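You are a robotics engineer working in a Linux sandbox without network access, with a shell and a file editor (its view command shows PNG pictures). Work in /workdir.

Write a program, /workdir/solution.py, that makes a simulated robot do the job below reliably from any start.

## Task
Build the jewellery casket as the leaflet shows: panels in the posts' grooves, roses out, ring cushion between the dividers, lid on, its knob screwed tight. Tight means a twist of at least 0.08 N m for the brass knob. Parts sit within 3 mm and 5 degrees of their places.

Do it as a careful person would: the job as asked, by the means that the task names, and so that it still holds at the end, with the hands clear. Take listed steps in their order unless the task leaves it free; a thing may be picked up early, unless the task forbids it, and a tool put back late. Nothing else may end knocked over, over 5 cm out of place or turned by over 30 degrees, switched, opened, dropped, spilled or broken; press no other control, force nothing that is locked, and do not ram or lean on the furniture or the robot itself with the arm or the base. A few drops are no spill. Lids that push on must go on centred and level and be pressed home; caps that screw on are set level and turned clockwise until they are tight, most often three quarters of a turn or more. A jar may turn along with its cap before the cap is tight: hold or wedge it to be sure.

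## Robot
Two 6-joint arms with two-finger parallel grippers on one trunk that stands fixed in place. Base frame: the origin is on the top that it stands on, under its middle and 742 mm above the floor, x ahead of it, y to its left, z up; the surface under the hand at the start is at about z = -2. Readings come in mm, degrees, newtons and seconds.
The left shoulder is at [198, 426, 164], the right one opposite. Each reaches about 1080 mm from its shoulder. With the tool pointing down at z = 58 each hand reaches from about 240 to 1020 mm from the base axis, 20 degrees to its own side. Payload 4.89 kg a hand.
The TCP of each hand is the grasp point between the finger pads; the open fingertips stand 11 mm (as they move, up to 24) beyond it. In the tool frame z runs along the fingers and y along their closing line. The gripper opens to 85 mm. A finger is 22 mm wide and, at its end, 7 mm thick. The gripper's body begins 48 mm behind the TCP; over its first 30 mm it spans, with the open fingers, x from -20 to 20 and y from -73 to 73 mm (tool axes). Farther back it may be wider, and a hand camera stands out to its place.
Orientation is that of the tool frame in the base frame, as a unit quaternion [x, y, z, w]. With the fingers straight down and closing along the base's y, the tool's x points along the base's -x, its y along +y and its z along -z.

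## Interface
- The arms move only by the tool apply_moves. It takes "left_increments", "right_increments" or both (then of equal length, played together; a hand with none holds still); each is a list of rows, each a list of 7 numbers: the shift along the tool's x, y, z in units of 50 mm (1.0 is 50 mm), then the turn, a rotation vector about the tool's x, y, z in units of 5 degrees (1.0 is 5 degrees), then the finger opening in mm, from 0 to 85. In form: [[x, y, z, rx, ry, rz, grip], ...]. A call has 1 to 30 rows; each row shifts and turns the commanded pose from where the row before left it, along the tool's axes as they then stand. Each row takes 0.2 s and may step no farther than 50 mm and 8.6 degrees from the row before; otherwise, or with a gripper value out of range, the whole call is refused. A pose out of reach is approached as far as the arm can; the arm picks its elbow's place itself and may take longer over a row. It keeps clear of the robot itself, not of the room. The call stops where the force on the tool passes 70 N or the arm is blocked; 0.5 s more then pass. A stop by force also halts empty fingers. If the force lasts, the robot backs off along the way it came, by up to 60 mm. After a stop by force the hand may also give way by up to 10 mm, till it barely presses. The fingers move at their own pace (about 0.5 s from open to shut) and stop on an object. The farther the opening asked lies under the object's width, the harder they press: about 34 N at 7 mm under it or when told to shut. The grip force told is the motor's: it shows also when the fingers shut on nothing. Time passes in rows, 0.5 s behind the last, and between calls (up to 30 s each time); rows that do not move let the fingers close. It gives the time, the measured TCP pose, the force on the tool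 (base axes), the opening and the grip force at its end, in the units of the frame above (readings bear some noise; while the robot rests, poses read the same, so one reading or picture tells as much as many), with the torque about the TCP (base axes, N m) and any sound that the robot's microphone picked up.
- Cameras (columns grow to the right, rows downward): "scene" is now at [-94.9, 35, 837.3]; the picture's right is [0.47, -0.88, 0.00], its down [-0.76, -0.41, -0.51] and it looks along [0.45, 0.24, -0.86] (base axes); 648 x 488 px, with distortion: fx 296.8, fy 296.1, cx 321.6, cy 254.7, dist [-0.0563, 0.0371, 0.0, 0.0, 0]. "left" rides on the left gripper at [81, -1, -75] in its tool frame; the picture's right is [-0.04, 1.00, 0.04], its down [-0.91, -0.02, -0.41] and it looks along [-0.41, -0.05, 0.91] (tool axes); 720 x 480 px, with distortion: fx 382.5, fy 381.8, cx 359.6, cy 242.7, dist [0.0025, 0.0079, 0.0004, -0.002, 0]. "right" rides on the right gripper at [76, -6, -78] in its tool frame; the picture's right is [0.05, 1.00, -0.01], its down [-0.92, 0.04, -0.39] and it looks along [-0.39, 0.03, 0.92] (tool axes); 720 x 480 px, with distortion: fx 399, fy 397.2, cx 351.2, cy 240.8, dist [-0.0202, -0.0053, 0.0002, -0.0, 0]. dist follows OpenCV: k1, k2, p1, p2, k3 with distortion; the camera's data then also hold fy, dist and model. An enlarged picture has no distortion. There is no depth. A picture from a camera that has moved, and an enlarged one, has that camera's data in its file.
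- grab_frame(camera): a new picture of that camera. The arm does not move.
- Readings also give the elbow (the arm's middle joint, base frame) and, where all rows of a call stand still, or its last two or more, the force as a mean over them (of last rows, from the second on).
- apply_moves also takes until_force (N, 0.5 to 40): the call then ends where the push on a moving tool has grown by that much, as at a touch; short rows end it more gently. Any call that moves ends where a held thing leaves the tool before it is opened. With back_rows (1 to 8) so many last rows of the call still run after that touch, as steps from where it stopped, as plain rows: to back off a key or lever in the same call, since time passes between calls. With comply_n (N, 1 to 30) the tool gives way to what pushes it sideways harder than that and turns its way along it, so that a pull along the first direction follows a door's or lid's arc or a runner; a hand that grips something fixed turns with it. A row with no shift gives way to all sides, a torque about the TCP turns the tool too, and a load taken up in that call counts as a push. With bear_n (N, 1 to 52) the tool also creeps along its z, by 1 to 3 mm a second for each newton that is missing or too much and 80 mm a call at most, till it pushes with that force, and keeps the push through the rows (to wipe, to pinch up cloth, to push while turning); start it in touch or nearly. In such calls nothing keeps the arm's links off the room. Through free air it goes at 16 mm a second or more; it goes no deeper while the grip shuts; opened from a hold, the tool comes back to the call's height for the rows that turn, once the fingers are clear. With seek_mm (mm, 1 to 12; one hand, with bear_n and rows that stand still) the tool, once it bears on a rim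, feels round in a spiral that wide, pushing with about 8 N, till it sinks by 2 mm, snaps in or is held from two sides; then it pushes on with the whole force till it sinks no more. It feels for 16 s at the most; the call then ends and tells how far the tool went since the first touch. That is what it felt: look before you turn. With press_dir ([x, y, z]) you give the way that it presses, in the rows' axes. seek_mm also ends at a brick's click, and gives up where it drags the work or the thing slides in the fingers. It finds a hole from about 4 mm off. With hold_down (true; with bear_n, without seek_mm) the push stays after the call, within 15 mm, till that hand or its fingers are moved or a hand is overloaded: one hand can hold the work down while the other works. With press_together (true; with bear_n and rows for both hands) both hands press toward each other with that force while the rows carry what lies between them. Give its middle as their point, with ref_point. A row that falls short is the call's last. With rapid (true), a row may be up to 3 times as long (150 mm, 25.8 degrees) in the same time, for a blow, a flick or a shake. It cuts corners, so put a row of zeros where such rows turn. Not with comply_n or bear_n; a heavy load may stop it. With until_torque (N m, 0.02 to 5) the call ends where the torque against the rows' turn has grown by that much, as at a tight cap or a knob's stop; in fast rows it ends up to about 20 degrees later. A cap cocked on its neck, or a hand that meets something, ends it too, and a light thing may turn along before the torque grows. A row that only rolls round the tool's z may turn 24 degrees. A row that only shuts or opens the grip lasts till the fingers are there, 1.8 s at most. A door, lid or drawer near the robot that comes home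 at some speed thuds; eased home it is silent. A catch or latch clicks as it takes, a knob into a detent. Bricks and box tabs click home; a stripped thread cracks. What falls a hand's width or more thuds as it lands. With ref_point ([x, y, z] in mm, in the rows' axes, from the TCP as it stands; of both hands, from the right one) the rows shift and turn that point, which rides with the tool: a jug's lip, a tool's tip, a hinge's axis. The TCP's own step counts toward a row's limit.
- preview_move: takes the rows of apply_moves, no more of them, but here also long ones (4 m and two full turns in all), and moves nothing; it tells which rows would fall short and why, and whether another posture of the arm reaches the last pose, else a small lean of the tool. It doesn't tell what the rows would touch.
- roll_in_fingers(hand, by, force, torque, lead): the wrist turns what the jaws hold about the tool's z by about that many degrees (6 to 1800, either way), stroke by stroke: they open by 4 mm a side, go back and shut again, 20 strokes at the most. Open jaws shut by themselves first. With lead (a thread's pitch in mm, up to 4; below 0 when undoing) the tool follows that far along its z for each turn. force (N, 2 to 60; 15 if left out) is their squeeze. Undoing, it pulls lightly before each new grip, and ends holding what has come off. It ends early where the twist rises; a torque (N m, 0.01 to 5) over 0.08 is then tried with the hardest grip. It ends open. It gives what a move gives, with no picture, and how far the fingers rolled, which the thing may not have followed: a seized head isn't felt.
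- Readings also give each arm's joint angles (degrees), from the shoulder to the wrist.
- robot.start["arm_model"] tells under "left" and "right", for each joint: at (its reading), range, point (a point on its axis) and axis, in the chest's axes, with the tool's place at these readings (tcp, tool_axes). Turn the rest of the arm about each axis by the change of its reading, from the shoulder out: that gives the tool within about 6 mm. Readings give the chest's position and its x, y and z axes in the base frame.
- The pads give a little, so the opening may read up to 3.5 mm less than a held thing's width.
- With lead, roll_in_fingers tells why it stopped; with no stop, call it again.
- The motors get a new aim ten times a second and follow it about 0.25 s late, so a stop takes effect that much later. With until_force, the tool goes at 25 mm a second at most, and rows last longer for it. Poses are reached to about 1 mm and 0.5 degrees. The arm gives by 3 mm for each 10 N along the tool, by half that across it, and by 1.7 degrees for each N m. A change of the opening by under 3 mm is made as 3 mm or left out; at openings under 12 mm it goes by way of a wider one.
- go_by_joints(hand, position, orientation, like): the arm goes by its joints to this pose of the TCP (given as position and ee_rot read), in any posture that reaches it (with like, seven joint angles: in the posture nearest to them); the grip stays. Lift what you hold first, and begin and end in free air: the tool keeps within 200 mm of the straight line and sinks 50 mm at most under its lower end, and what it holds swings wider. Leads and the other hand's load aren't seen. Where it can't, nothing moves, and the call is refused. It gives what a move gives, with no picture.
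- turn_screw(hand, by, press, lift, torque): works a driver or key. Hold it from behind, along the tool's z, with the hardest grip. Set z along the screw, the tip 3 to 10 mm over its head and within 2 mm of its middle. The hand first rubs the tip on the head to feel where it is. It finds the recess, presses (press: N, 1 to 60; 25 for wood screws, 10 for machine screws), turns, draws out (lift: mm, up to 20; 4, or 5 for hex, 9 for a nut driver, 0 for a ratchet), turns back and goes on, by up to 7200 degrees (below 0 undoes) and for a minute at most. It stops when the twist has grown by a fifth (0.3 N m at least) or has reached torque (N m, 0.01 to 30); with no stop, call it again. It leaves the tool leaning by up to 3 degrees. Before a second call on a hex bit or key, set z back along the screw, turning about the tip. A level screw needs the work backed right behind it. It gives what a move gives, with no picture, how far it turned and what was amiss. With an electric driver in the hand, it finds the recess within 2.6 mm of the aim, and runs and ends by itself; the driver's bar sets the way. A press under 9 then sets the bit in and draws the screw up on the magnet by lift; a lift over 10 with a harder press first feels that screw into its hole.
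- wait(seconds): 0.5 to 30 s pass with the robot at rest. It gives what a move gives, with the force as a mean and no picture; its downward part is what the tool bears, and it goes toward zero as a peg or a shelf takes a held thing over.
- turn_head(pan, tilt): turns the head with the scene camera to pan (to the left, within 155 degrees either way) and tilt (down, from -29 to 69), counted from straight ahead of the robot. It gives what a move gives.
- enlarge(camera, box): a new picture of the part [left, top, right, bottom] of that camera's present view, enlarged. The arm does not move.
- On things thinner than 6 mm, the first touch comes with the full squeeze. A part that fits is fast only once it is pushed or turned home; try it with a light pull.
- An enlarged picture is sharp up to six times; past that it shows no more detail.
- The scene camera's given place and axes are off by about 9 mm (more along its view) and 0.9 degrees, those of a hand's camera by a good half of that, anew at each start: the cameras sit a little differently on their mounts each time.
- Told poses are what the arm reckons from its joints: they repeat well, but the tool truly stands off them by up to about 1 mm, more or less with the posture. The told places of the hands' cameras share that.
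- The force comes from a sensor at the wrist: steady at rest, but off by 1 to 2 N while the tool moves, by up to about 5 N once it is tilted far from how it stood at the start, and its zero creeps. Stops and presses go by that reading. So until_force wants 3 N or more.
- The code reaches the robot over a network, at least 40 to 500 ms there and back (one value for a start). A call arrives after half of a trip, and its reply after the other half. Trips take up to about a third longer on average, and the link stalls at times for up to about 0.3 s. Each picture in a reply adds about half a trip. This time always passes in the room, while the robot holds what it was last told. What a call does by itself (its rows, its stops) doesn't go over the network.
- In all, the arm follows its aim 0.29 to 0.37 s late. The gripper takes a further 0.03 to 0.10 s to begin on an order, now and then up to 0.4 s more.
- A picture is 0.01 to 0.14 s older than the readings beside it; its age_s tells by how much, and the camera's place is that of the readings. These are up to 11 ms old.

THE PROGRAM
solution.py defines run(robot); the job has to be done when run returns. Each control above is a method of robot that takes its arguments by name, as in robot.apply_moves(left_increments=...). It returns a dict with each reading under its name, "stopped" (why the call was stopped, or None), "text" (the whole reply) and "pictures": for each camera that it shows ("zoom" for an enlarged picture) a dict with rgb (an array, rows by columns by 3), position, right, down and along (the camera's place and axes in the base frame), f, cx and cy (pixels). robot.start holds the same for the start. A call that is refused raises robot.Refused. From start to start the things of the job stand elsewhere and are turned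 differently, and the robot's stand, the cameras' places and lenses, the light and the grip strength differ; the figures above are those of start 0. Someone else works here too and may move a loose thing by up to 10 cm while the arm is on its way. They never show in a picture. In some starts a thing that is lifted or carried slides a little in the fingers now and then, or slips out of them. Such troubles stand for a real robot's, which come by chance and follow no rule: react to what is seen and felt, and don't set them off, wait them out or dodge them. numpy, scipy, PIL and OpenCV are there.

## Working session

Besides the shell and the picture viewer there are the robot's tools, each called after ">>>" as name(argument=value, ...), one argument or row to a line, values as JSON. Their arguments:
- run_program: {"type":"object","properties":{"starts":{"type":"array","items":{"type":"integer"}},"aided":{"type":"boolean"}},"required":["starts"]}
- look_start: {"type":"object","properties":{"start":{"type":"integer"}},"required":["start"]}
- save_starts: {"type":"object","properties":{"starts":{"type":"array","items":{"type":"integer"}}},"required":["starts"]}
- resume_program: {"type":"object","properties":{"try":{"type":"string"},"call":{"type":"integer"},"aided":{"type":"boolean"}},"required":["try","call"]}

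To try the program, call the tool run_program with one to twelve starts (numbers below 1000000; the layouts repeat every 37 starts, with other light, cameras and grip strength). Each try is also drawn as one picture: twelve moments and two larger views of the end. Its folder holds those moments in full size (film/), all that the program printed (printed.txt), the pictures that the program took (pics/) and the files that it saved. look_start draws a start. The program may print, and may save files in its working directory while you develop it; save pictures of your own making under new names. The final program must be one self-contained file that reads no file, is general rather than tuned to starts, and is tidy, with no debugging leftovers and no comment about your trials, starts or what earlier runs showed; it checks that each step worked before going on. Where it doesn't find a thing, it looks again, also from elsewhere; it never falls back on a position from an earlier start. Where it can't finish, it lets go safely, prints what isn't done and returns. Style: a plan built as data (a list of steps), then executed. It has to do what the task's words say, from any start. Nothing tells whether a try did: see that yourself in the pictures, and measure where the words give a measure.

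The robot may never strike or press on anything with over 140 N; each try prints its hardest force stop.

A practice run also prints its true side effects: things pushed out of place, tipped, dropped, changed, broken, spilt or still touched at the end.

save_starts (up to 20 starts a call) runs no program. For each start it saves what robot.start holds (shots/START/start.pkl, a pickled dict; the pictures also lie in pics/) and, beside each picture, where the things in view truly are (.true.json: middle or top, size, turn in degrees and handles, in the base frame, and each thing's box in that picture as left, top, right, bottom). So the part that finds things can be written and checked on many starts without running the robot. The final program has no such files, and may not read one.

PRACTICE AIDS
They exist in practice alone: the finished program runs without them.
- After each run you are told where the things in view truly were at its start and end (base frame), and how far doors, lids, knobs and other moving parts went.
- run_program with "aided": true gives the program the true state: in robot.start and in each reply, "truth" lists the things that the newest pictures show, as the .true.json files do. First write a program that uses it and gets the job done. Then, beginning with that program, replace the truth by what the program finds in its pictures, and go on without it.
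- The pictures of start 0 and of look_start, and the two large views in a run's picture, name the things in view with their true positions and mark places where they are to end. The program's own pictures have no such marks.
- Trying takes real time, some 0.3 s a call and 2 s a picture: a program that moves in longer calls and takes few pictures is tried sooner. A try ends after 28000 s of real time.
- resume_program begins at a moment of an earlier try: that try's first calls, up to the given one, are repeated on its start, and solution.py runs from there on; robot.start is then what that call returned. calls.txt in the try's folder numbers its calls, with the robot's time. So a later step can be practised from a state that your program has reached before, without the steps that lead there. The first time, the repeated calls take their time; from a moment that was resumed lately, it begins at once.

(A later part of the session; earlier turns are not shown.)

View /workdir/view/a.png

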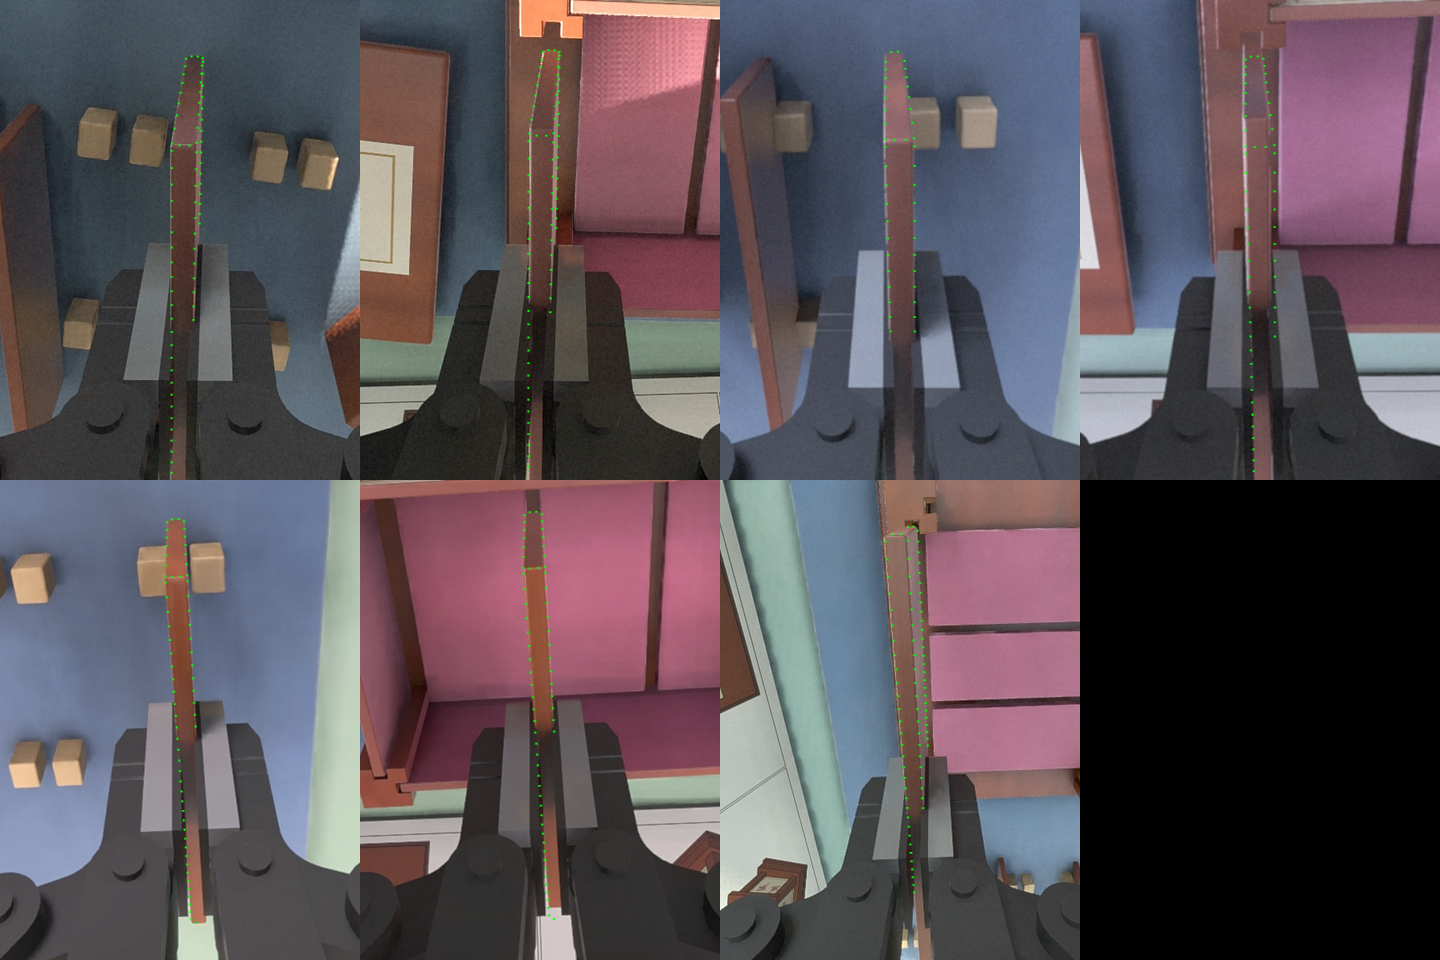

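```bash
cd /workdir && ls && wc -l src/* && cat src/10_geometry.py src/20_kit.py
```

```text
dev
pics
runs
shots
solution.py
src
src_v1
start0
tools
view
  166 src/10_geometry.py
  217 src/20_kit.py
  201 src/30_vision.py
  221 src/40_finding.py
  150 src/50_arm.py
  259 src/60_bench.py
  431 src/70_builder.py
 1645 total
"""Builds the jewellery casket as its leaflet shows.

The hand camera is first calibrated on the lid's inlay. The parts are then found in a survey of
the work board, measured closely by fitting their edges, and put in place one by one under
force guard. PLAN lists the steps; each is checked by touch and by sight before the next.
Lengths are in mm, angles in degrees, poses are 4 x 4 matrices in the base frame.
"""
import itertools
from dataclasses import dataclass
from functools import cache, cached_property

import cv2
import numpy as np
from scipy import ndimage
from scipy.optimize import least_squares
from scipy.spatial.transform import Rotation

X, Y, Z = np.eye(3)
SQUARE = np.array([[1.0, 1.0], [-1.0, 1.0], [-1.0, -1.0], [1.0, -1.0]])
CUBE = np.array(list(itertools.product((-1.0, 1.0), repeat=3)))


class Trouble(Exception):
    """A step did not go as it should; the step is tried anew after a fresh look."""


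# ---------------------------------------------------------------------------- geometry

def shift(x=0.0, y=0.0, z=0.0):
    pose = np.eye(4)
    pose[:3, 3] = x, y, z
    return pose


def turn(axis, degrees=1.0):
    pose = np.eye(4)
    pose[:3, :3] = cv2.Rodrigues(np.radians(np.asarray(axis, float) * degrees))[0]
    return pose


def motion(six):
    """The pose for a shift and a rotation vector."""
    return shift(*six[:3]) @ turn(six[3:6])


def six_of(pose):
    return np.r_[pose[:3, 3], Rotation.from_matrix(pose[:3, :3]).as_rotvec(degrees=True)]


def trued(pose):
    """The pose rid of rounding errors."""
    return motion(six_of(pose))


def frame(origin, z_axis, x_hint):
    """The pose at origin with this z axis, and its x axis as near to x_hint as can be."""
    z_axis = unit(z_axis)
    y_axis = unit(np.cross(z_axis, x_hint))
    pose = shift(*origin)
    pose[:3, :3] = np.column_stack([np.cross(y_axis, z_axis), y_axis, z_axis])
    return pose


def inverse(pose):
    back = np.eye(4)
    back[:3, :3] = pose[:3, :3].T
    back[:3, 3] = -pose[:3, 3] @ pose[:3, :3]
    return back


def carry(pose, points):
    return np.asarray(points, float) @ pose[:3, :3].T + pose[:3, 3]


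def length(vectors):
    return np.linalg.norm(vectors, axis=-1)


def unit(vectors):
    vectors = np.asarray(vectors, float)
    return vectors / np.maximum(length(vectors), 1e-9)[..., None]


def dot(a, b):
    return (a * b).sum(-1)


def heading(vector):
    return np.degrees(np.arctan2(vector[1], vector[0]))


def angle_between(a, b):
    return np.degrees(np.arccos(np.clip(dot(unit(a), unit(b)), -1, 1)))


def wrapped(degrees):
    return (degrees + 180) % 360 - 180


def apart(a, b):
    """Distance and angle between two poses."""
    six = six_of(inverse(a) @ b)
    return length(six[:3]), length(six[3:])


def raised(pose, height):
    return shift(z=height) @ pose


def twisted(pose, pivot, degrees):
    """The pose turned about the upright line through the pivot."""
    return shift(*pivot) @ turn(Z, degrees) @ shift(*-pivot) @ pose


def pointing_down(position, yaw):
    """The tool pose with the fingers straight down and the tool's x at this heading."""
    return shift(*position) @ turn(Z, yaw) @ turn(X, 180)


@dataclass
class Box:
    pose: np.ndarray
    half: np.ndarray

    @staticmethod
    def between(a, b):
        a, b = np.asarray(a, float), np.asarray(b, float)
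        return Box(shift(*(a + b) / 2), np.abs(b - a) / 2)

    def moved(self, pose):
        return Box(pose @ self.pose, self.half)

    def grown(self, margin):
        return Box(self.pose, self.half + margin)

    def corners(self):
        return carry(self.pose, CUBE * self.half)

    def skin(self, step):
        """Points spread over the surface."""
        axes = [np.linspace(-1, 1, int(np.ceil(2 * half / step)) + 1) for half in self.half]
        grid = np.stack(np.meshgrid(*axes), -1).reshape(-1, 3)
        return carry(self.pose, grid[np.abs(grid).max(1) > 0.999] * self.half)

    def distance(self, points):
        """Distance of points from the surface, below zero inside."""
        out = np.abs(carry(inverse(self.pose), points)) - self.half
        return length(np.maximum(out, 0)) + np.minimum(out.max(-1), 0)

    def hides(self, eye, points):
        """Which of the points have this box between them and the eye."""
        back = inverse(self.pose)
        eye = carry(back, eye)
        rays = carry(back, points) - eye
        rays[rays == 0] = 1e-9
        low, high = (-self.half - eye) / rays, (self.half - eye) / rays
        enter, leave = np.minimum(low, high).max(-1), np.maximum(low, high).min(-1)
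        return (enter < leave) & (enter < 1) & (leave > 0)


def clearance(points, boxes, enough=15.0):
    """The least distance of the points from the boxes, capped at enough."""
    middle = (points.min(0) + points.max(0)) / 2
    radius = length(points - middle).max()
    near = [box for box in boxes if box.distance(middle) < radius + enough]
    return min([enough] + [box.distance(points).min() for box in near])
# ---------------------------------------------------------------------------- the kit
# The parts' proportions; the kit's true size is measured as one scale factor.
# Each part's frame lies in the middle of its foot, z up as it stands in the casket.

SIZE = {
    "plinth": (199.0, 143.0, 24.6),
    "post": (17.8, 17.8, 62.6),
    "long panel": (148.0, 3.87, 49.5),
    "short panel": (92.6, 3.87, 49.5),
    "divider": (96.9, 3.87, 33.7),
    "cushion": (36.8, 95.2, 29.7),
    "lid": (190.8, 135.3, 13.9),
    "knob": (23.8, 23.8, 25.7),
}
PANELS = ("long panel", "short panel")
BOARDS = PANELS + ("divider",)
TENON, TENON_LENGTH = 10.0, 13.0
GROOVE, GROOVE_DEPTH = 4.9, 4.4
DECK, DECK_SIZE = 18.3, (192.6, 137.0)
SOCKET, SOCKET_AT = 11.0, (79.47, 51.63)
PAD_EDGES, PAD_HALF_WIDTH = (19.66, 24.07, 69.76), 48.3
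LID_PLUG, INLAY, STUD, STUD_LENGTH = 5.9, (169.44, 59.98), 4.8, 7.9
LID_REST = 9.9
KNOB_CAP, KNOB_BAND, KNOB_FOOT = 17.0, (12.0, 22.5), 15.5

# The work board, in the frame in which the plinth lies on it: +y runs toward the leaflet.
BOARD, BOARD_MIDDLE, BOARD_THICKNESS = (675.0, 308.0), (0.0, -39.7), 9.0
HOLDERS = [(x, -144.0) for x in (-77.4, -25.8, 25.8, 77.4)]
SLOTS = [(x, -154.2 + 45.75 * n) for x in (-260.2, -196.9) for n in range(6)]
FITTINGS = (    # x, y, width, depth, height
    [(x, y, 27.5, 27.5, 13.5) for x, y in HOLDERS]
    + [(x, y + side, 11.5, 9.0, 10.0) for x, y in SLOTS for side in (-6.8, 6.8)]
    + [(x, 29.0, 8.0, 79.0, LID_REST) for x in (175.0, 274.0)])

ANY, DARKER, PALER = range(3)    # how the picture changes outward across an edge


class Shape:
    """A part as solid boxes and as points along its edges."""

    def __init__(self, scale):
        self.scale = scale
        self.boxes = []
        self.edges = np.zeros((0, 17))

    def box(self, a, b):
        self.boxes.append(Box.between(np.multiply(a, self.scale), np.multiply(b, self.scale)))

    def edge(self, a, b, face, other, radius, step, change=ANY, outward=None):
        """An edge from a to b between two faces with these normals, rounded by radius."""
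        a, b = np.asarray(a, float), np.asarray(b, float)
        span = length(b - a)
        trim = min(radius + 0.8, span / 2) / span
        at = np.linspace(trim, 1 - trim, int(np.ceil(span * (1 - 2 * trim) / step)) + 1)
        outward = other if outward is None else outward
        rest = np.r_[unit(b - a), face, other, outward, radius * self.scale, change]
        rows = [np.r_[(a + (b - a) * t) * self.scale, rest] for t in at]
        self.edges = np.vstack([self.edges, rows])

    def rim(self, corners, z, face, radius, step, change=ANY, flat=False):
        """The edges round a level polygon; what lies left of its run is inside."""
        for a, b in zip(corners, np.roll(corners, -1, 0)):
            side = unit([b[1] - a[1], a[0] - b[0], 0])
            self.edge([*a, z], [*b, z], face, face if flat else side, radius, step, change, side)

    def prism(self, corners, low, high, radius, step):
        corners = np.asarray(corners, float)
        self.rim(corners, high, Z, radius, step)
        self.rim(corners, low, -Z, radius, step)
        runs = np.roll(corners, -1, 0) - corners
        sides = unit(np.c_[runs[:, 1], -runs[:, 0], np.zeros(len(runs))])
        for corner, before, after in zip(corners, np.roll(sides, 1, 0), sides):
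            if np.cross(before, after)[2] > 0:
                self.edge([*corner, low], [*corner, high], before, after, radius, 2 * step)

    def block(self, width, depth, low, high, radius, step):
        self.box((-width / 2, -depth / 2, low), (width / 2, depth / 2, high))
        self.prism(SQUARE * (width / 2, depth / 2), low, high, radius, step)

    def ring(self, diameter, z, upper, lower):
        """A circular edge between two faces whose normals rise by these angles."""
        for degrees in range(0, 360, 10):
            out, along = turn(Z, degrees)[:3, :2].T
            faces = [out * np.cos(rise) + Z * np.sin(rise) for rise in np.radians([upper, lower])]
            point = out * diameter / 2 + Z * z
            self.edge(point - along / 2, point + along / 2, *faces, 0, 1)


def post_shape(shape):
    """The grooves open toward +x and +y."""
    half, top = SIZE["post"][0] / 2, SIZE["post"][2]
    lip, floor = GROOVE / 2, half - GROOVE_DEPTH
    shape.prism([(-half, -half), (half, -half), (half, -lip), (floor, -lip), (floor, lip),
                 (half, lip), (half, half), (lip, half), (lip, floor), (-lip, floor),
                 (-lip, half), (-half, half)], TENON_LENGTH, top, 0.4, 1.5)
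    for a, b in (((-half, -half), (floor, floor)), ((-half, -half), (half, -lip)),
                 ((-half, -half), (-lip, half)), ((lip, lip), (half, half))):
        shape.box((*a, TENON_LENGTH), (*b, top))
    shape.block(TENON, TENON, 0, TENON_LENGTH + 1, 0.8, 1.5)


def plinth_shape(shape):
    width, depth, top = SIZE["plinth"]
    deck = np.divide(DECK_SIZE, 2)
    shape.box((-width / 2, -depth / 2, 0), (width / 2, depth / 2, 5))
    shape.box((*-deck, 0), (*deck, DECK))
    for corner in SQUARE:
        shape.rim(corner * SOCKET_AT + SQUARE[::-1] * SOCKET / 2, DECK, Z, 0.4, 2, DARKER)
    inner, near, far = PAD_EDGES
    for a, b in ((-far, -near), (-inner, inner), (near, far)):
        shape.box((a, -PAD_HALF_WIDTH, DECK), (b, PAD_HALF_WIDTH, top))
        shape.rim(SQUARE * ((b - a) / 2, PAD_HALF_WIDTH) + ((a + b) / 2, 0), top, Z, 1.0, 4, PALER)


def lid_shape(shape):
    width, depth, top = SIZE["lid"]
    shape.block(width, depth, LID_PLUG, top, 2.0, 8)
    plug = np.subtract(SOCKET_AT, 3)
    shape.box((*-plug, 0), (*plug, LID_PLUG))
    shape.box((-STUD / 2, -STUD / 2, top), (STUD / 2, STUD / 2, top + STUD_LENGTH))
    shape.rim(SQUARE * INLAY / 2, top, Z, 0, 2, DARKER, flat=True)


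def knob_shape(shape):
    across, _, top = SIZE["knob"]
    for diameter, low, high in ((across, *KNOB_BAND), (KNOB_CAP, KNOB_BAND[1], top),
                                (KNOB_FOOT, 0, KNOB_BAND[0])):
        for x, y in np.multiply(((0.46, 0.19), (0.35, 0.35), (0.19, 0.46)), diameter):
            shape.box((-x, -y, low), (x, y, high))
    shape.ring(KNOB_CAP, top, 90, 45)
    shape.ring(across, KNOB_BAND[1], 45, 0)
    shape.ring(across, KNOB_BAND[0], 0, -60)
    shape.ring(KNOB_FOOT, 0, 0, -90)


def shape_of(kind, scale):
    shape = Shape(scale)
    special = {"post": post_shape, "plinth": plinth_shape, "lid": lid_shape, "knob": knob_shape}
    if kind in special:
        special[kind](shape)
    else:
        width, depth, top = SIZE[kind]
        shape.block(width, depth, 0, top, 4.0 if kind == "cushion" else 0.4, 3)
    return shape


def seats_of(kind, scale):
    """The places of a kind of part on the plinth, each as the list of poses that are right for it.

    A panel's roses face its +y."""
    x, y = np.multiply(SOCKET_AT, scale)
    deck, walls = DECK * scale, (DECK + SIZE["post"][2] - TENON_LENGTH) * scale
    if kind == "post":
        return [[shift(i * x, j * y, deck - TENON_LENGTH * scale) @ turn(Z, 180 + 90 * n)]
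                for n, (i, j) in enumerate(SQUARE)]
    if kind == "long panel":
        return [[turn(Z, yaw) @ shift(0, y, deck)] for yaw in (0, 180)]
    if kind == "short panel":
        return [[turn(Z, yaw) @ shift(0, x, deck)] for yaw in (90, 270)]
    slot = (PAD_EDGES[0] + PAD_EDGES[1]) / 2 * scale
    spots = {"divider": [shift(-slot, 0, deck) @ turn(Z, 90), shift(slot, 0, deck) @ turn(Z, 90)],
             "cushion": [shift(z=SIZE["plinth"][2] * scale)],
             "lid": [shift(z=walls - LID_PLUG * scale)],
             "knob": [shift(z=walls + (SIZE["lid"][2] - LID_PLUG) * scale)]}[kind]
    return [[spot @ turn(Z, yaw) for yaw in range(0, 360, 30 if kind == "knob" else 180)]
            for spot in spots]


@dataclass(eq=False)
class Part:
    kind: str
    shape: Shape
    pose: np.ndarray

    @property
    def size(self):
        return np.multiply(SIZE[self.kind], self.shape.scale)

    @property
    def middle(self):
        return carry(self.pose, Z * self.size[2] / 2)

    @property
    def top(self):
        return carry(self.pose, Z * self.size[2])

    @property
    def tilt(self):
        return angle_between(self.pose[:3, 2], Z)

    def at(self, pose):
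        return Part(self.kind, self.shape, pose)

    def boxes(self):
        return [box.moved(self.pose) for box in self.shape.boxes]

    def hull(self):
        return Box(self.pose @ shift(z=self.size[2] / 2), self.size / 2)


# ---------------------------------------------------------------------------- the gripper

def tip_reach(opening):
    """How far the fingertips stand beyond the TCP: the fingers swing on 57 mm links."""
    return np.sqrt(57.0 ** 2 - (opening / 2 - 5.5) ** 2) - 33.0


def finger_boxes(opening):
    tip, gap = tip_reach(opening), opening / 2
    pieces = ((11, 0, 7, 0, 38), (8, 7, 13.5, 6, 45), (15, 0, 20, 36, 60), (19, 3, 38, 47, 75))
    return [Box.between((-half, side * (gap + inner), tip - start), (half, side * (gap + outer), tip - end))
            for half, inner, outer, start, end in pieces for side in (-1, 1)]


HAND_BOXES = [Box.between((-20, -73, -78), (20, 73, -48)),      # links
              Box.between((-45, -55, -290), (45, 55, -75)),     # body and wrist
              Box.between((45, -35, -115), (108, 35, -62))]     # camera
```

```bash
cd /workdir && cat src/50_arm.py src/60_bench.py
```

```text
# ---------------------------------------------------------------------------- the arm

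WRIST, SIDE_STEP, KNUCKLE = 242.0, 134.0, 100.0    # links from the TCP back to the forearm
WIDE_OPEN = 85.0


def line(start, goal, step, twist=7.0):
    """Evenly spaced poses after start, up to goal."""
    six = six_of(inverse(start) @ goal)
    count = int(np.ceil(max(length(six[:3]) / step, length(six[3:]) / twist, 1e-6)))
    return [start @ motion(six * n / count) for n in range(1, count + 1)]


class Arm:
    """One arm with its camera. aim is the pose that the robot was last told to take."""

    def __init__(self, robot, side):
        start = robot.start
        self.robot, self.side = robot, side
        self.handedness = 1 if side == "left" else -1
        self.shoulder = np.add(start["arm_model"][side]["point"][0], start["chest position"])
        self.read(start)
        self.aim, self.asked = self.pose, min(self.opening, WIDE_OPEN)
        told = View(start["pictures"][side], None, self.opening).told
        self.lens = Lens(inverse(self.pose) @ told, np.eye(4))

    def read(self, reply):
        self.pose = shift(*reply[self.side + "_position"])
        self.pose[:3, :3] = Rotation.from_quat(reply[self.side + "_ee_rot"]).as_matrix()
        self.force = np.array(reply[self.side + "_ft_force"], float)
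        self.moment = np.array(reply[self.side + "_moment"], float)
        self.opening = float(reply[self.side + "_gripper_width"])
        self.stopped = reply["stopped"]

    def neutral(self, position, direction):
        """The tool pose that points this way with the last joint in the middle of its range."""
        wrist = position - WRIST * unit(direction) - self.shoulder
        aside = np.degrees(np.arcsin(min(1.0, SIDE_STEP / length(wrist[:2]))))
        across = turn(Z, heading(wrist) + self.handedness * aside)[:3, 1]
        return frame(position, direction, np.cross(across, direction))

    def roll(self, pose):
        return heading((inverse(self.neutral(pose[:3, 3], pose[:3, 2])) @ pose)[:3, 0])

    def reaches(self, pose):
        wrist = carry(pose, -WRIST * Z) - self.shoulder
        span = length(wrist + KNUCKLE * self.neutral(pose[:3, 3], pose[:3, 2])[:3, 0])
        camera = carry(pose, (95, 0, -85)) - self.shoulder
        return (length(wrist[:2]) > 215 and 135 < span < 790 and abs(self.roll(pose)) < 168
                and length([*camera[:2], max(camera[2], 0)]) > 150)

    def arc(self, start, goal, step, twist):
        """Poses from start to goal that swing round the shoulder and keep the last joint in range."""
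        ends = []
        for pose in (start, goal):
            x, y, z = pose[:3, 3] - self.shoulder
            ends.append(np.r_[heading((x, y)), np.hypot(x, y), z, self.roll(pose), pose[:3, 2]])
        fine = [self.neutral(self.shoulder + carry(turn(Z, swing), (radius, 0, z)), way) @ turn(Z, roll)
                for swing, radius, z, roll, *way in np.linspace(*ends, 241)]
        efforts = [max(np.divide(apart(a, b), (step, twist))) for a, b in zip(fine[::8], fine[8::8])]
        total = np.r_[0, np.cumsum(efforts)]
        marks = np.linspace(0, total[-1], int(total[-1]) + 2)[1:-1]
        return [fine[round(8 * np.interp(mark, total, range(len(total))))] for mark in marks] + [goal]

    def rows(self, poses):
        steps = [six_of(inverse(a) @ b) for a, b in zip([self.aim] + poses, poses)]
        return [[*map(float, six / (50, 50, 50, 5, 5, 5)), float(self.asked)] for six in steps]

    def can_follow(self, poses):
        some = poses[::-(len(poses) // 30 + 1)][::-1]
        text = self.robot.preview_move(**{self.side + "_increments": self.rows(some)})["text"]
        if "every row is in reach" not in text: log("preview", P(poses[-1]), text[:400])  #DEV
        return "every row is in reach" in text

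    def can_reach(self, pose):
        """Whether the robot itself finds that the hand can come down to this pose, and a little past it."""
        start, end = (raised(each, 250 - each[2, 3]) for each in (self.aim, pose))
        past = shift(*3 * unit(self.shoulder[:2] - pose[:2, 3]), -4) @ pose
        return self.can_follow([start] + self.arc(start, end, 100.0, 25.0) + line(end, past, 40.0))

    def follow(self, poses, **guard):
        """Moves through the poses; tells whether the guard (until_force or until_torque) ended it."""
        poses = [pose for a, b in zip([self.aim] + poses, poses) for pose in line(a, b, 49.0, 8.5)]
        for first in range(0, len(poses), 30):
            some = poses[first:first + 30]
            self.read(self.robot.apply_moves(**{self.side + "_increments": self.rows(some)}, **guard))
            self.aim = self.pose if self.stopped else trued(some[-1])
            if self.stopped and guard and "as was asked" in self.stopped:
                return True
            if self.stopped:
                raise Trouble("the arm stopped: " + self.stopped)
        return False

    def check_arrival(self, goal):
        distance, angle = apart(self.pose, goal)
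        if distance > 4 or angle > 2:
            raise Trouble("the hand fell short of its aim")

    def fly(self, poses):
        """Moves through free air and comes to rest."""
        self.follow(poses + poses[-1:] * 2)
        self.check_arrival(poses[-1])
        self.aim = self.aim @ motion(six_of(inverse(self.aim) @ self.pose) / 2)

    def glide(self, goal, step=25.0):
        self.fly(line(self.aim, goal, step))

    def rise(self, height, step=15.0):
        self.glide(raised(self.aim, height), step)

    def feel(self, goal, force, step):
        """Moves toward the goal; tells whether this much force stopped it on the way."""
        self.aim = self.pose
        start = self.pose  #DEV
        touched = self.follow(line(self.aim, goal, step, step / 2), until_force=force)
        self.aim = self.pose
        log("feel %.1f of %.1f" % (start[2, 3] - self.pose[2, 3], start[2, 3] - goal[2, 3]), touched, force, self.force, self.moment @ self.pose[:3, :3], six_of(inverse(goal) @ self.pose)[[0, 1, 4, 5]])  #DEV
        if not touched:
            self.check_arrival(goal)
        return touched

    def settle(self, goal, miss):
        """Comes to rest at the goal so closely that miss(pose) is below one, if it can.

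        The joints stick in small moves, so each try is a hop that stirs them all."""
        neutral = self.neutral(goal[:3, 3], goal[:3, 2])
        hop = shift(z=8) @ neutral @ motion((0, 0, 0, 1.0, 0, 1.8)) @ inverse(neutral)
        for tries in range(1, 12):
            self.follow([hop @ goal] * 2 + [goal] * 2)
            self.aim = goal @ motion(six_of(inverse(goal) @ self.pose) / min(tries + 0.5, 4))
            if miss(self.pose) < 0.9 + tries / 15:
                break
        log("settle", tries, "%.2f" % miss(self.pose), six_of(inverse(goal) @ self.pose))  #DEV

    def grip(self, opening):
        self.asked = float(np.clip(opening, 0, WIDE_OPEN))
        self.follow([self.aim] * 3)

    def look(self):
        picture = self.robot.grab_frame(camera=self.side)["pictures"][self.side]
        return View(picture, self.lens, self.opening)

    def zoom(self, view, points):
        """An enlarged picture of these points in the present view."""
        pixels = np.clip(view.project(points), 0, view.size)
        low, high = pixels.min(0) - 12, pixels.max(0) + 12
        half = np.clip(((high - low) / view.size).max(), 1 / 6, 1) * view.size / 2
        middle = np.clip((low + high) / 2, half, view.size - half)
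        box = [int(round(edge)) for edge in (*(middle - half), *(middle + half))]
        return View(self.robot.enlarge(camera=self.side, box=box)["pictures"]["zoom"], self.lens, self.opening)
# ---------------------------------------------------------------------------- planning

@dataclass
class Handling:
    """How a kind of part is held. Of each list, the first choice is the best."""
    width: float       # what the fingers span
    yaws: tuple        # headings of the tool's x on the part
    depths: tuple      # how far the fingertips reach below the part's top
    slides: tuple      # shifts of the fingers along the tool's x
    pitches: tuple     # leans of the tool about its closing line
    spares: tuple      # how much wider than the part the fingers open


@dataclass
class Joint:
    """How a kind of part goes into its seat."""
    guides: tuple      # the kinds of part that set its place along its x and along its y
    play: tuple        # how far off it may be along these and still go in
    entry: float       # how far it sinks from the seat's mouth
    above: float       # the height over the seat from which it comes down
    touch: float       # the force that tells that it has missed the mouth
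    lead: float = 0    # how much lower one end is held, so that it goes in first


def both_ways(*values):
    return (0,) + tuple(sign * value for value in values for sign in (1, -1))


HANDLING = {
    "post": Handling(17.8, (0, 90, 180, 270), (24,), both_ways(4, 8), both_ways(8, 15, 30, 45, 60), (16, 9)),
    "long panel": Handling(3.9, (0, 180), (28, 20, 14, 9), both_ways(15, 30, 45), both_ways(15, 30), (14, 9)),
    "short panel": Handling(3.9, (0, 180), (28, 20, 14, 9), both_ways(13, 26), both_ways(15, 30), (14, 9)),
    "divider": Handling(3.9, (0, 180), (18, 14, 10), both_ways(13, 26), both_ways(15, 30), (14, 9)),
    "cushion": Handling(36.8, (90, 270), (10,), (0,), both_ways(8, 15, 30), (14, 9)),
    "lid": Handling(STUD, (90, 270, 0, 180), (STUD_LENGTH - 1,), (0,), (0,), (12,)),
    "knob": Handling(23.8, tuple(range(0, 360, 30)), (15,), (0,), both_ways(15, 30), (16, 9)),
}
JOINTS = {
    "post": Joint(("plinth", "plinth"), (0.5, 0.5), TENON_LENGTH, 35, 3.5),
    "long panel": Joint(("post", "post"), (0.9, 0.5), 49.6, 72, 2.0, 5.0),
    "short panel": Joint(("post", "post"), (0.8, 0.5), 49.6, 72, 2.5, 5.0),
    "divider": Joint(("long panel", "plinth"), (1.2, 0.35), 6.3, 65, 2.5, 3.0),
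    "cushion": Joint(("divider", "long panel"), (1.2, 1.5), 27.4, 60, 3.0),
    "lid": Joint(("short panel", "long panel"), (0.8, 0.8), LID_PLUG, 30, 2.5),
    "knob": Joint(("lid", "lid"), (0.5, 0.5), STUD_LENGTH, 30, 3.0),
}
PAD = 11.0    # from the fingertips to the middle of what the pads hold
HAND_POINTS = np.vstack([box.skin(14) for box in HAND_BOXES])


@cache
def hand_points(opening):
    return np.vstack([HAND_POINTS] + [box.skin(6) for box in finger_boxes(opening)])


@dataclass
class Grasp:
    pose: np.ndarray    # of the tool, in the part's frame
    width: float
    opening: float
    pitch: float
    cost: float


def grasps_of(part):
    how = HANDLING[part.kind]
    width = how.width * part.shape.scale
    for yaw, depth, slide, pitch, spare in itertools.product(how.yaws, how.depths, how.slides, how.pitches, how.spares):
        pad = turn(Z, yaw) @ shift(slide, 0, part.size[2] - depth * part.shape.scale + PAD) @ turn(X, 180)
        cost = abs(pitch) / 10 + abs(slide) / 15 + (how.depths[0] - depth) / 6 + (how.spares[0] - spare) / 8
        yield Grasp(pad @ turn(Y, pitch) @ shift(z=PAD - tip_reach(width)), width, width + spare, pitch, cost)


@dataclass(eq=False)
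class Seat:
    """A place in the casket: the poses that are right for it, in the plinth's frame, and its part."""
    kind: str
    poses: list
    part: Part = None


class Mouth:
    """Where an opening may lie, sideways of where it was seen, as the pecks at it have shown."""
    GRID = np.stack(np.meshgrid(*[np.linspace(-3, 3, 61)] * 2), -1)

    def __init__(self, play):
        self.play = play
        self.belief = (1 + length(self.GRID) ** 2 / 0.6) ** -2.5

    def admits(self, offset):
        return ramp(self.play - np.abs(self.GRID - offset), -0.15, 0.15).prod(-1)

    def learn(self, offset, entered):
        chance = 0.01 + 0.9 * self.admits(offset)
        self.belief *= chance if entered else 1 - chance
        self.belief /= self.belief.sum()

    def best(self):
        odds = cv2.filter2D(self.belief, -1, self.admits(0), borderType=cv2.BORDER_CONSTANT)
        return self.GRID[np.unravel_index(odds.argmax(), odds.shape)]


@dataclass
class Move:
    """Takes a part to the goal pose: its seat, or with no seat a free spot where it stands upright."""
    part: Part
    grasp: Grasp
    goal: np.ndarray
    seat: Seat
    cost: float


class Bench:
    """What is known of the work board and the things on it."""

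    def __init__(self, plinth, board):
        self.plinth, self.board, self.scale = plinth, board, plinth.shape.scale
        self.shapes = {kind: shape_of(kind, self.scale) for kind in SIZE}
        self.seats = [Seat(kind, poses) for kind in HANDLING for poses in seats_of(kind, self.scale)]
        self.loose = []
        self.fittings = [Box(board @ shift(x * self.scale, y * self.scale), np.array([w / 2, d / 2, h]) * self.scale)
                         for x, y, w, d, h in FITTINGS]
        self.holds = carry(board, [(x * self.scale, y * self.scale, 5) for x, y in HOLDERS + SLOTS])
        self.middle = board @ shift(*np.multiply(BOARD_MIDDLE, self.scale))
        self.half = np.multiply(BOARD, self.scale / 2)
        leaflet = self.middle @ shift(0, self.half[1] + 14, -BOARD_THICKNESS) @ turn(X, -25)
        self.surroundings = [Box.between((-900, -900, -100), (900, 900, 0)).moved(board),
                             Box.between((-340, 0, 0), (340, 150, 305)).moved(leaflet)]

    def part(self, kind, pose=None):
        return Part(kind, self.shapes[kind], pose)

    def placed(self, *kinds):
        return [seat.part for seat in self.seats if seat.part and seat.kind in (kinds or HANDLING)]

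    def free_seats(self, kind):
        return [seat for seat in self.seats if seat.kind == kind and not seat.part]

    def parts(self, but=None):
        return [part for part in [self.plinth] + self.placed() + self.loose if part is not but]

    def boxes(self, but=None):
        return self.fittings + [box for part in self.parts(but) for box in part.boxes()]

    def place_in(self, seat, pose):
        """Of the poses that are right for the seat, the one that is nearest to this pose."""
        return min(self.plinth.pose @ seat.poses, key=lambda right: apart(right, pose)[1])

    def guide(self, kind, point):
        """The nearest part of this kind in the casket, and the pose that is right for it."""
        if kind == "plinth":
            return self.plinth, self.plinth.pose
        seats = [seat for seat in self.seats if seat.kind == kind]
        seat = min(seats, key=lambda seat: length(seat.part.middle - point))
        return seat.part, self.place_in(seat, seat.part.pose)

    def contacts(self, move):
        """The corners of the part's foot at the seat's mouth, each with an axis and its guide there."""
        joint = JOINTS[move.part.kind]
        corners = np.c_[SQUARE * move.part.size[:2] / 2, np.full(4, joint.entry * self.scale)]
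        return [(corner, axis, *self.guide(kind, carry(move.goal, corner)))
                for axis, kind in zip((X, Y), joint.guides) for corner in corners]

    def fitting_pose(self, move):
        """The pose in the seat that lies midway between the guides as they stand."""
        goal, rows, offsets = self.place_in(move.seat, move.goal), [], []
        for corner, axis, guide, right in self.contacts(move):
            offsets.append((carry(inverse(goal) @ guide.pose @ inverse(right) @ goal, corner) - corner) @ axis)
            rows.append([*axis[:2], np.radians(np.cross(corner, axis)[2])])
        x, y, yaw = np.linalg.lstsq(rows, offsets, rcond=None)[0]
        log("fitting", x, y, yaw, np.array(offsets))  #DEV
        return goal @ shift(x, y) @ turn(Z, yaw)

    def move_casket(self, pose):
        change = pose @ inverse(self.plinth.pose)
        for part in [self.plinth] + self.placed():
            part.pose = trued(change @ part.pose)

    def overhang(self, point):
        """How far a point lies beyond the board's rim, where unknown things may stand."""
        return max(0, (np.abs(carry(inverse(self.middle), point)[:2]) - self.half).max())

    def awkwardness(self, arm, tool, opening, obstacles):
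        """The cost of bringing the hand down to this pose; infinite if it cannot be done."""
        if angle_between(tool[:3, 2], -Z) > 65 or not all(arm.reaches(raised(tool, up)) for up in (0, 90)):
            return np.inf
        points = carry(tool, hand_points(round(opening)))
        room = clearance(np.vstack([points - Z, points + 15 * Z]), obstacles, 6.0)
        if room < 0:
            return np.inf
        return ((6 - room) ** 2 / 6 + self.overhang(carry(tool, (108, 0, -62))) / 25
                + abs(arm.roll(tool)) / 300 + angle_between(tool[:3, 2], -Z) ** 2 / 1500)

    def picks(self, arm, part):
        """The better grasps by which the part can be taken from where it is, the best first."""
        obstacles = self.boxes(part) + self.surroundings
        grasps, least = [], np.inf
        for grasp in sorted(grasps_of(part), key=lambda grasp: grasp.cost):
            if grasp.cost > least + 2.5:
                break
            tool = part.pose @ grasp.pose
            grasp.cost += 8 * abs(tool[2, 1]) + self.awkwardness(arm, tool, grasp.opening, obstacles)
            if grasp.cost < np.inf and (grasp.cost >= least or arm.can_reach(tool)):
                least = min(least, grasp.cost)
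                grasps.append(grasp)
        return sorted(grasps, key=lambda grasp: grasp.cost)

    def moves_to_seat(self, arm, part, grasps):
        obstacles = self.boxes(part) + self.surroundings
        short = {"cushion": 14, "lid": 2}.get(part.kind, 0)
        steepest = {"post": 30, "knob": 0}.get(part.kind, 15)
        for grasp in [grasp for grasp in grasps if abs(grasp.pitch) <= steepest][:24]:
            for seat in self.free_seats(part.kind):
                for goal in self.plinth.pose @ seat.poses:
                    tool = raised(goal @ grasp.pose, short)
                    swing = abs(arm.roll(tool) - arm.roll(part.pose @ grasp.pose))
                    outward = length(carry(inverse(self.plinth.pose) @ tool, 80 * X)[:2])
                    cost = self.awkwardness(arm, tool, grasp.width + 10, obstacles)
                    yield Move(part, grasp, goal, seat, grasp.cost + cost + swing / 400 + outward / 100)

    def free_spots(self, arm, part):
        """Poses in which the part can stand on the board and be taken straight up, the roomiest first."""
        obstacles, skin = self.boxes(part), part.at(np.eye(4)).hull().skin(8)
        grid = itertools.product(*[np.arange(25 - half, half - 25, 15) for half in self.half])
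        places = carry(self.middle, [(x, y, 5) for x, y in grid])
        room = np.min([box.distance(places) for box in obstacles], 0)
        merit = np.minimum(room, 45) - length(places - part.middle) / 40
        for place in places[np.argsort(-merit)[:80]]:
            if length((place - arm.shoulder)[:2]) < 250:
                continue
            for yaw in range(0, 360, 30):
                pose = shift(*place - 5 * Z) @ turn(Z, heading(self.board[:3, 0]) + yaw)
                points = carry(pose, skin)
                if clearance(points, obstacles) > 12 and not any(map(self.overhang, part.at(pose).hull().corners())):
                    yield pose

    def moves_aside(self, arm, part, grasps):
        obstacles = self.boxes(part) + self.surroundings
        moves = (Move(part, grasp, goal, None,
                      grasp.cost + self.awkwardness(arm, goal @ grasp.pose, grasp.opening, obstacles))
                 for goal in self.free_spots(arm, part) for grasp in grasps[:6])
        return itertools.islice((move for move in moves if move.cost < np.inf), 25)

    def plan(self, arm, parts):
        """The best move of one of these parts: to a seat, or else to where it can be gripped anew."""
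        picks = [(part, grasps) for part in parts if (grasps := self.picks(arm, part))]
        for planner in (self.moves_to_seat, self.moves_aside):
            if move := best_of(arm, [move for part, grasps in picks for move in planner(arm, part, grasps)]):
                return move
        raise Trouble("there is no room to grip the " + parts[0].kind)


def best_of(arm, moves):
    """The cheapest of the moves that the arm can make, or None."""
    for move in sorted(moves, key=lambda move: move.cost)[:40]:
        ends = (pose @ move.grasp.pose for pose in (move.part.pose, move.goal))
        if move.cost < np.inf and all(map(arm.can_reach, ends)):
            return move
    return None
```

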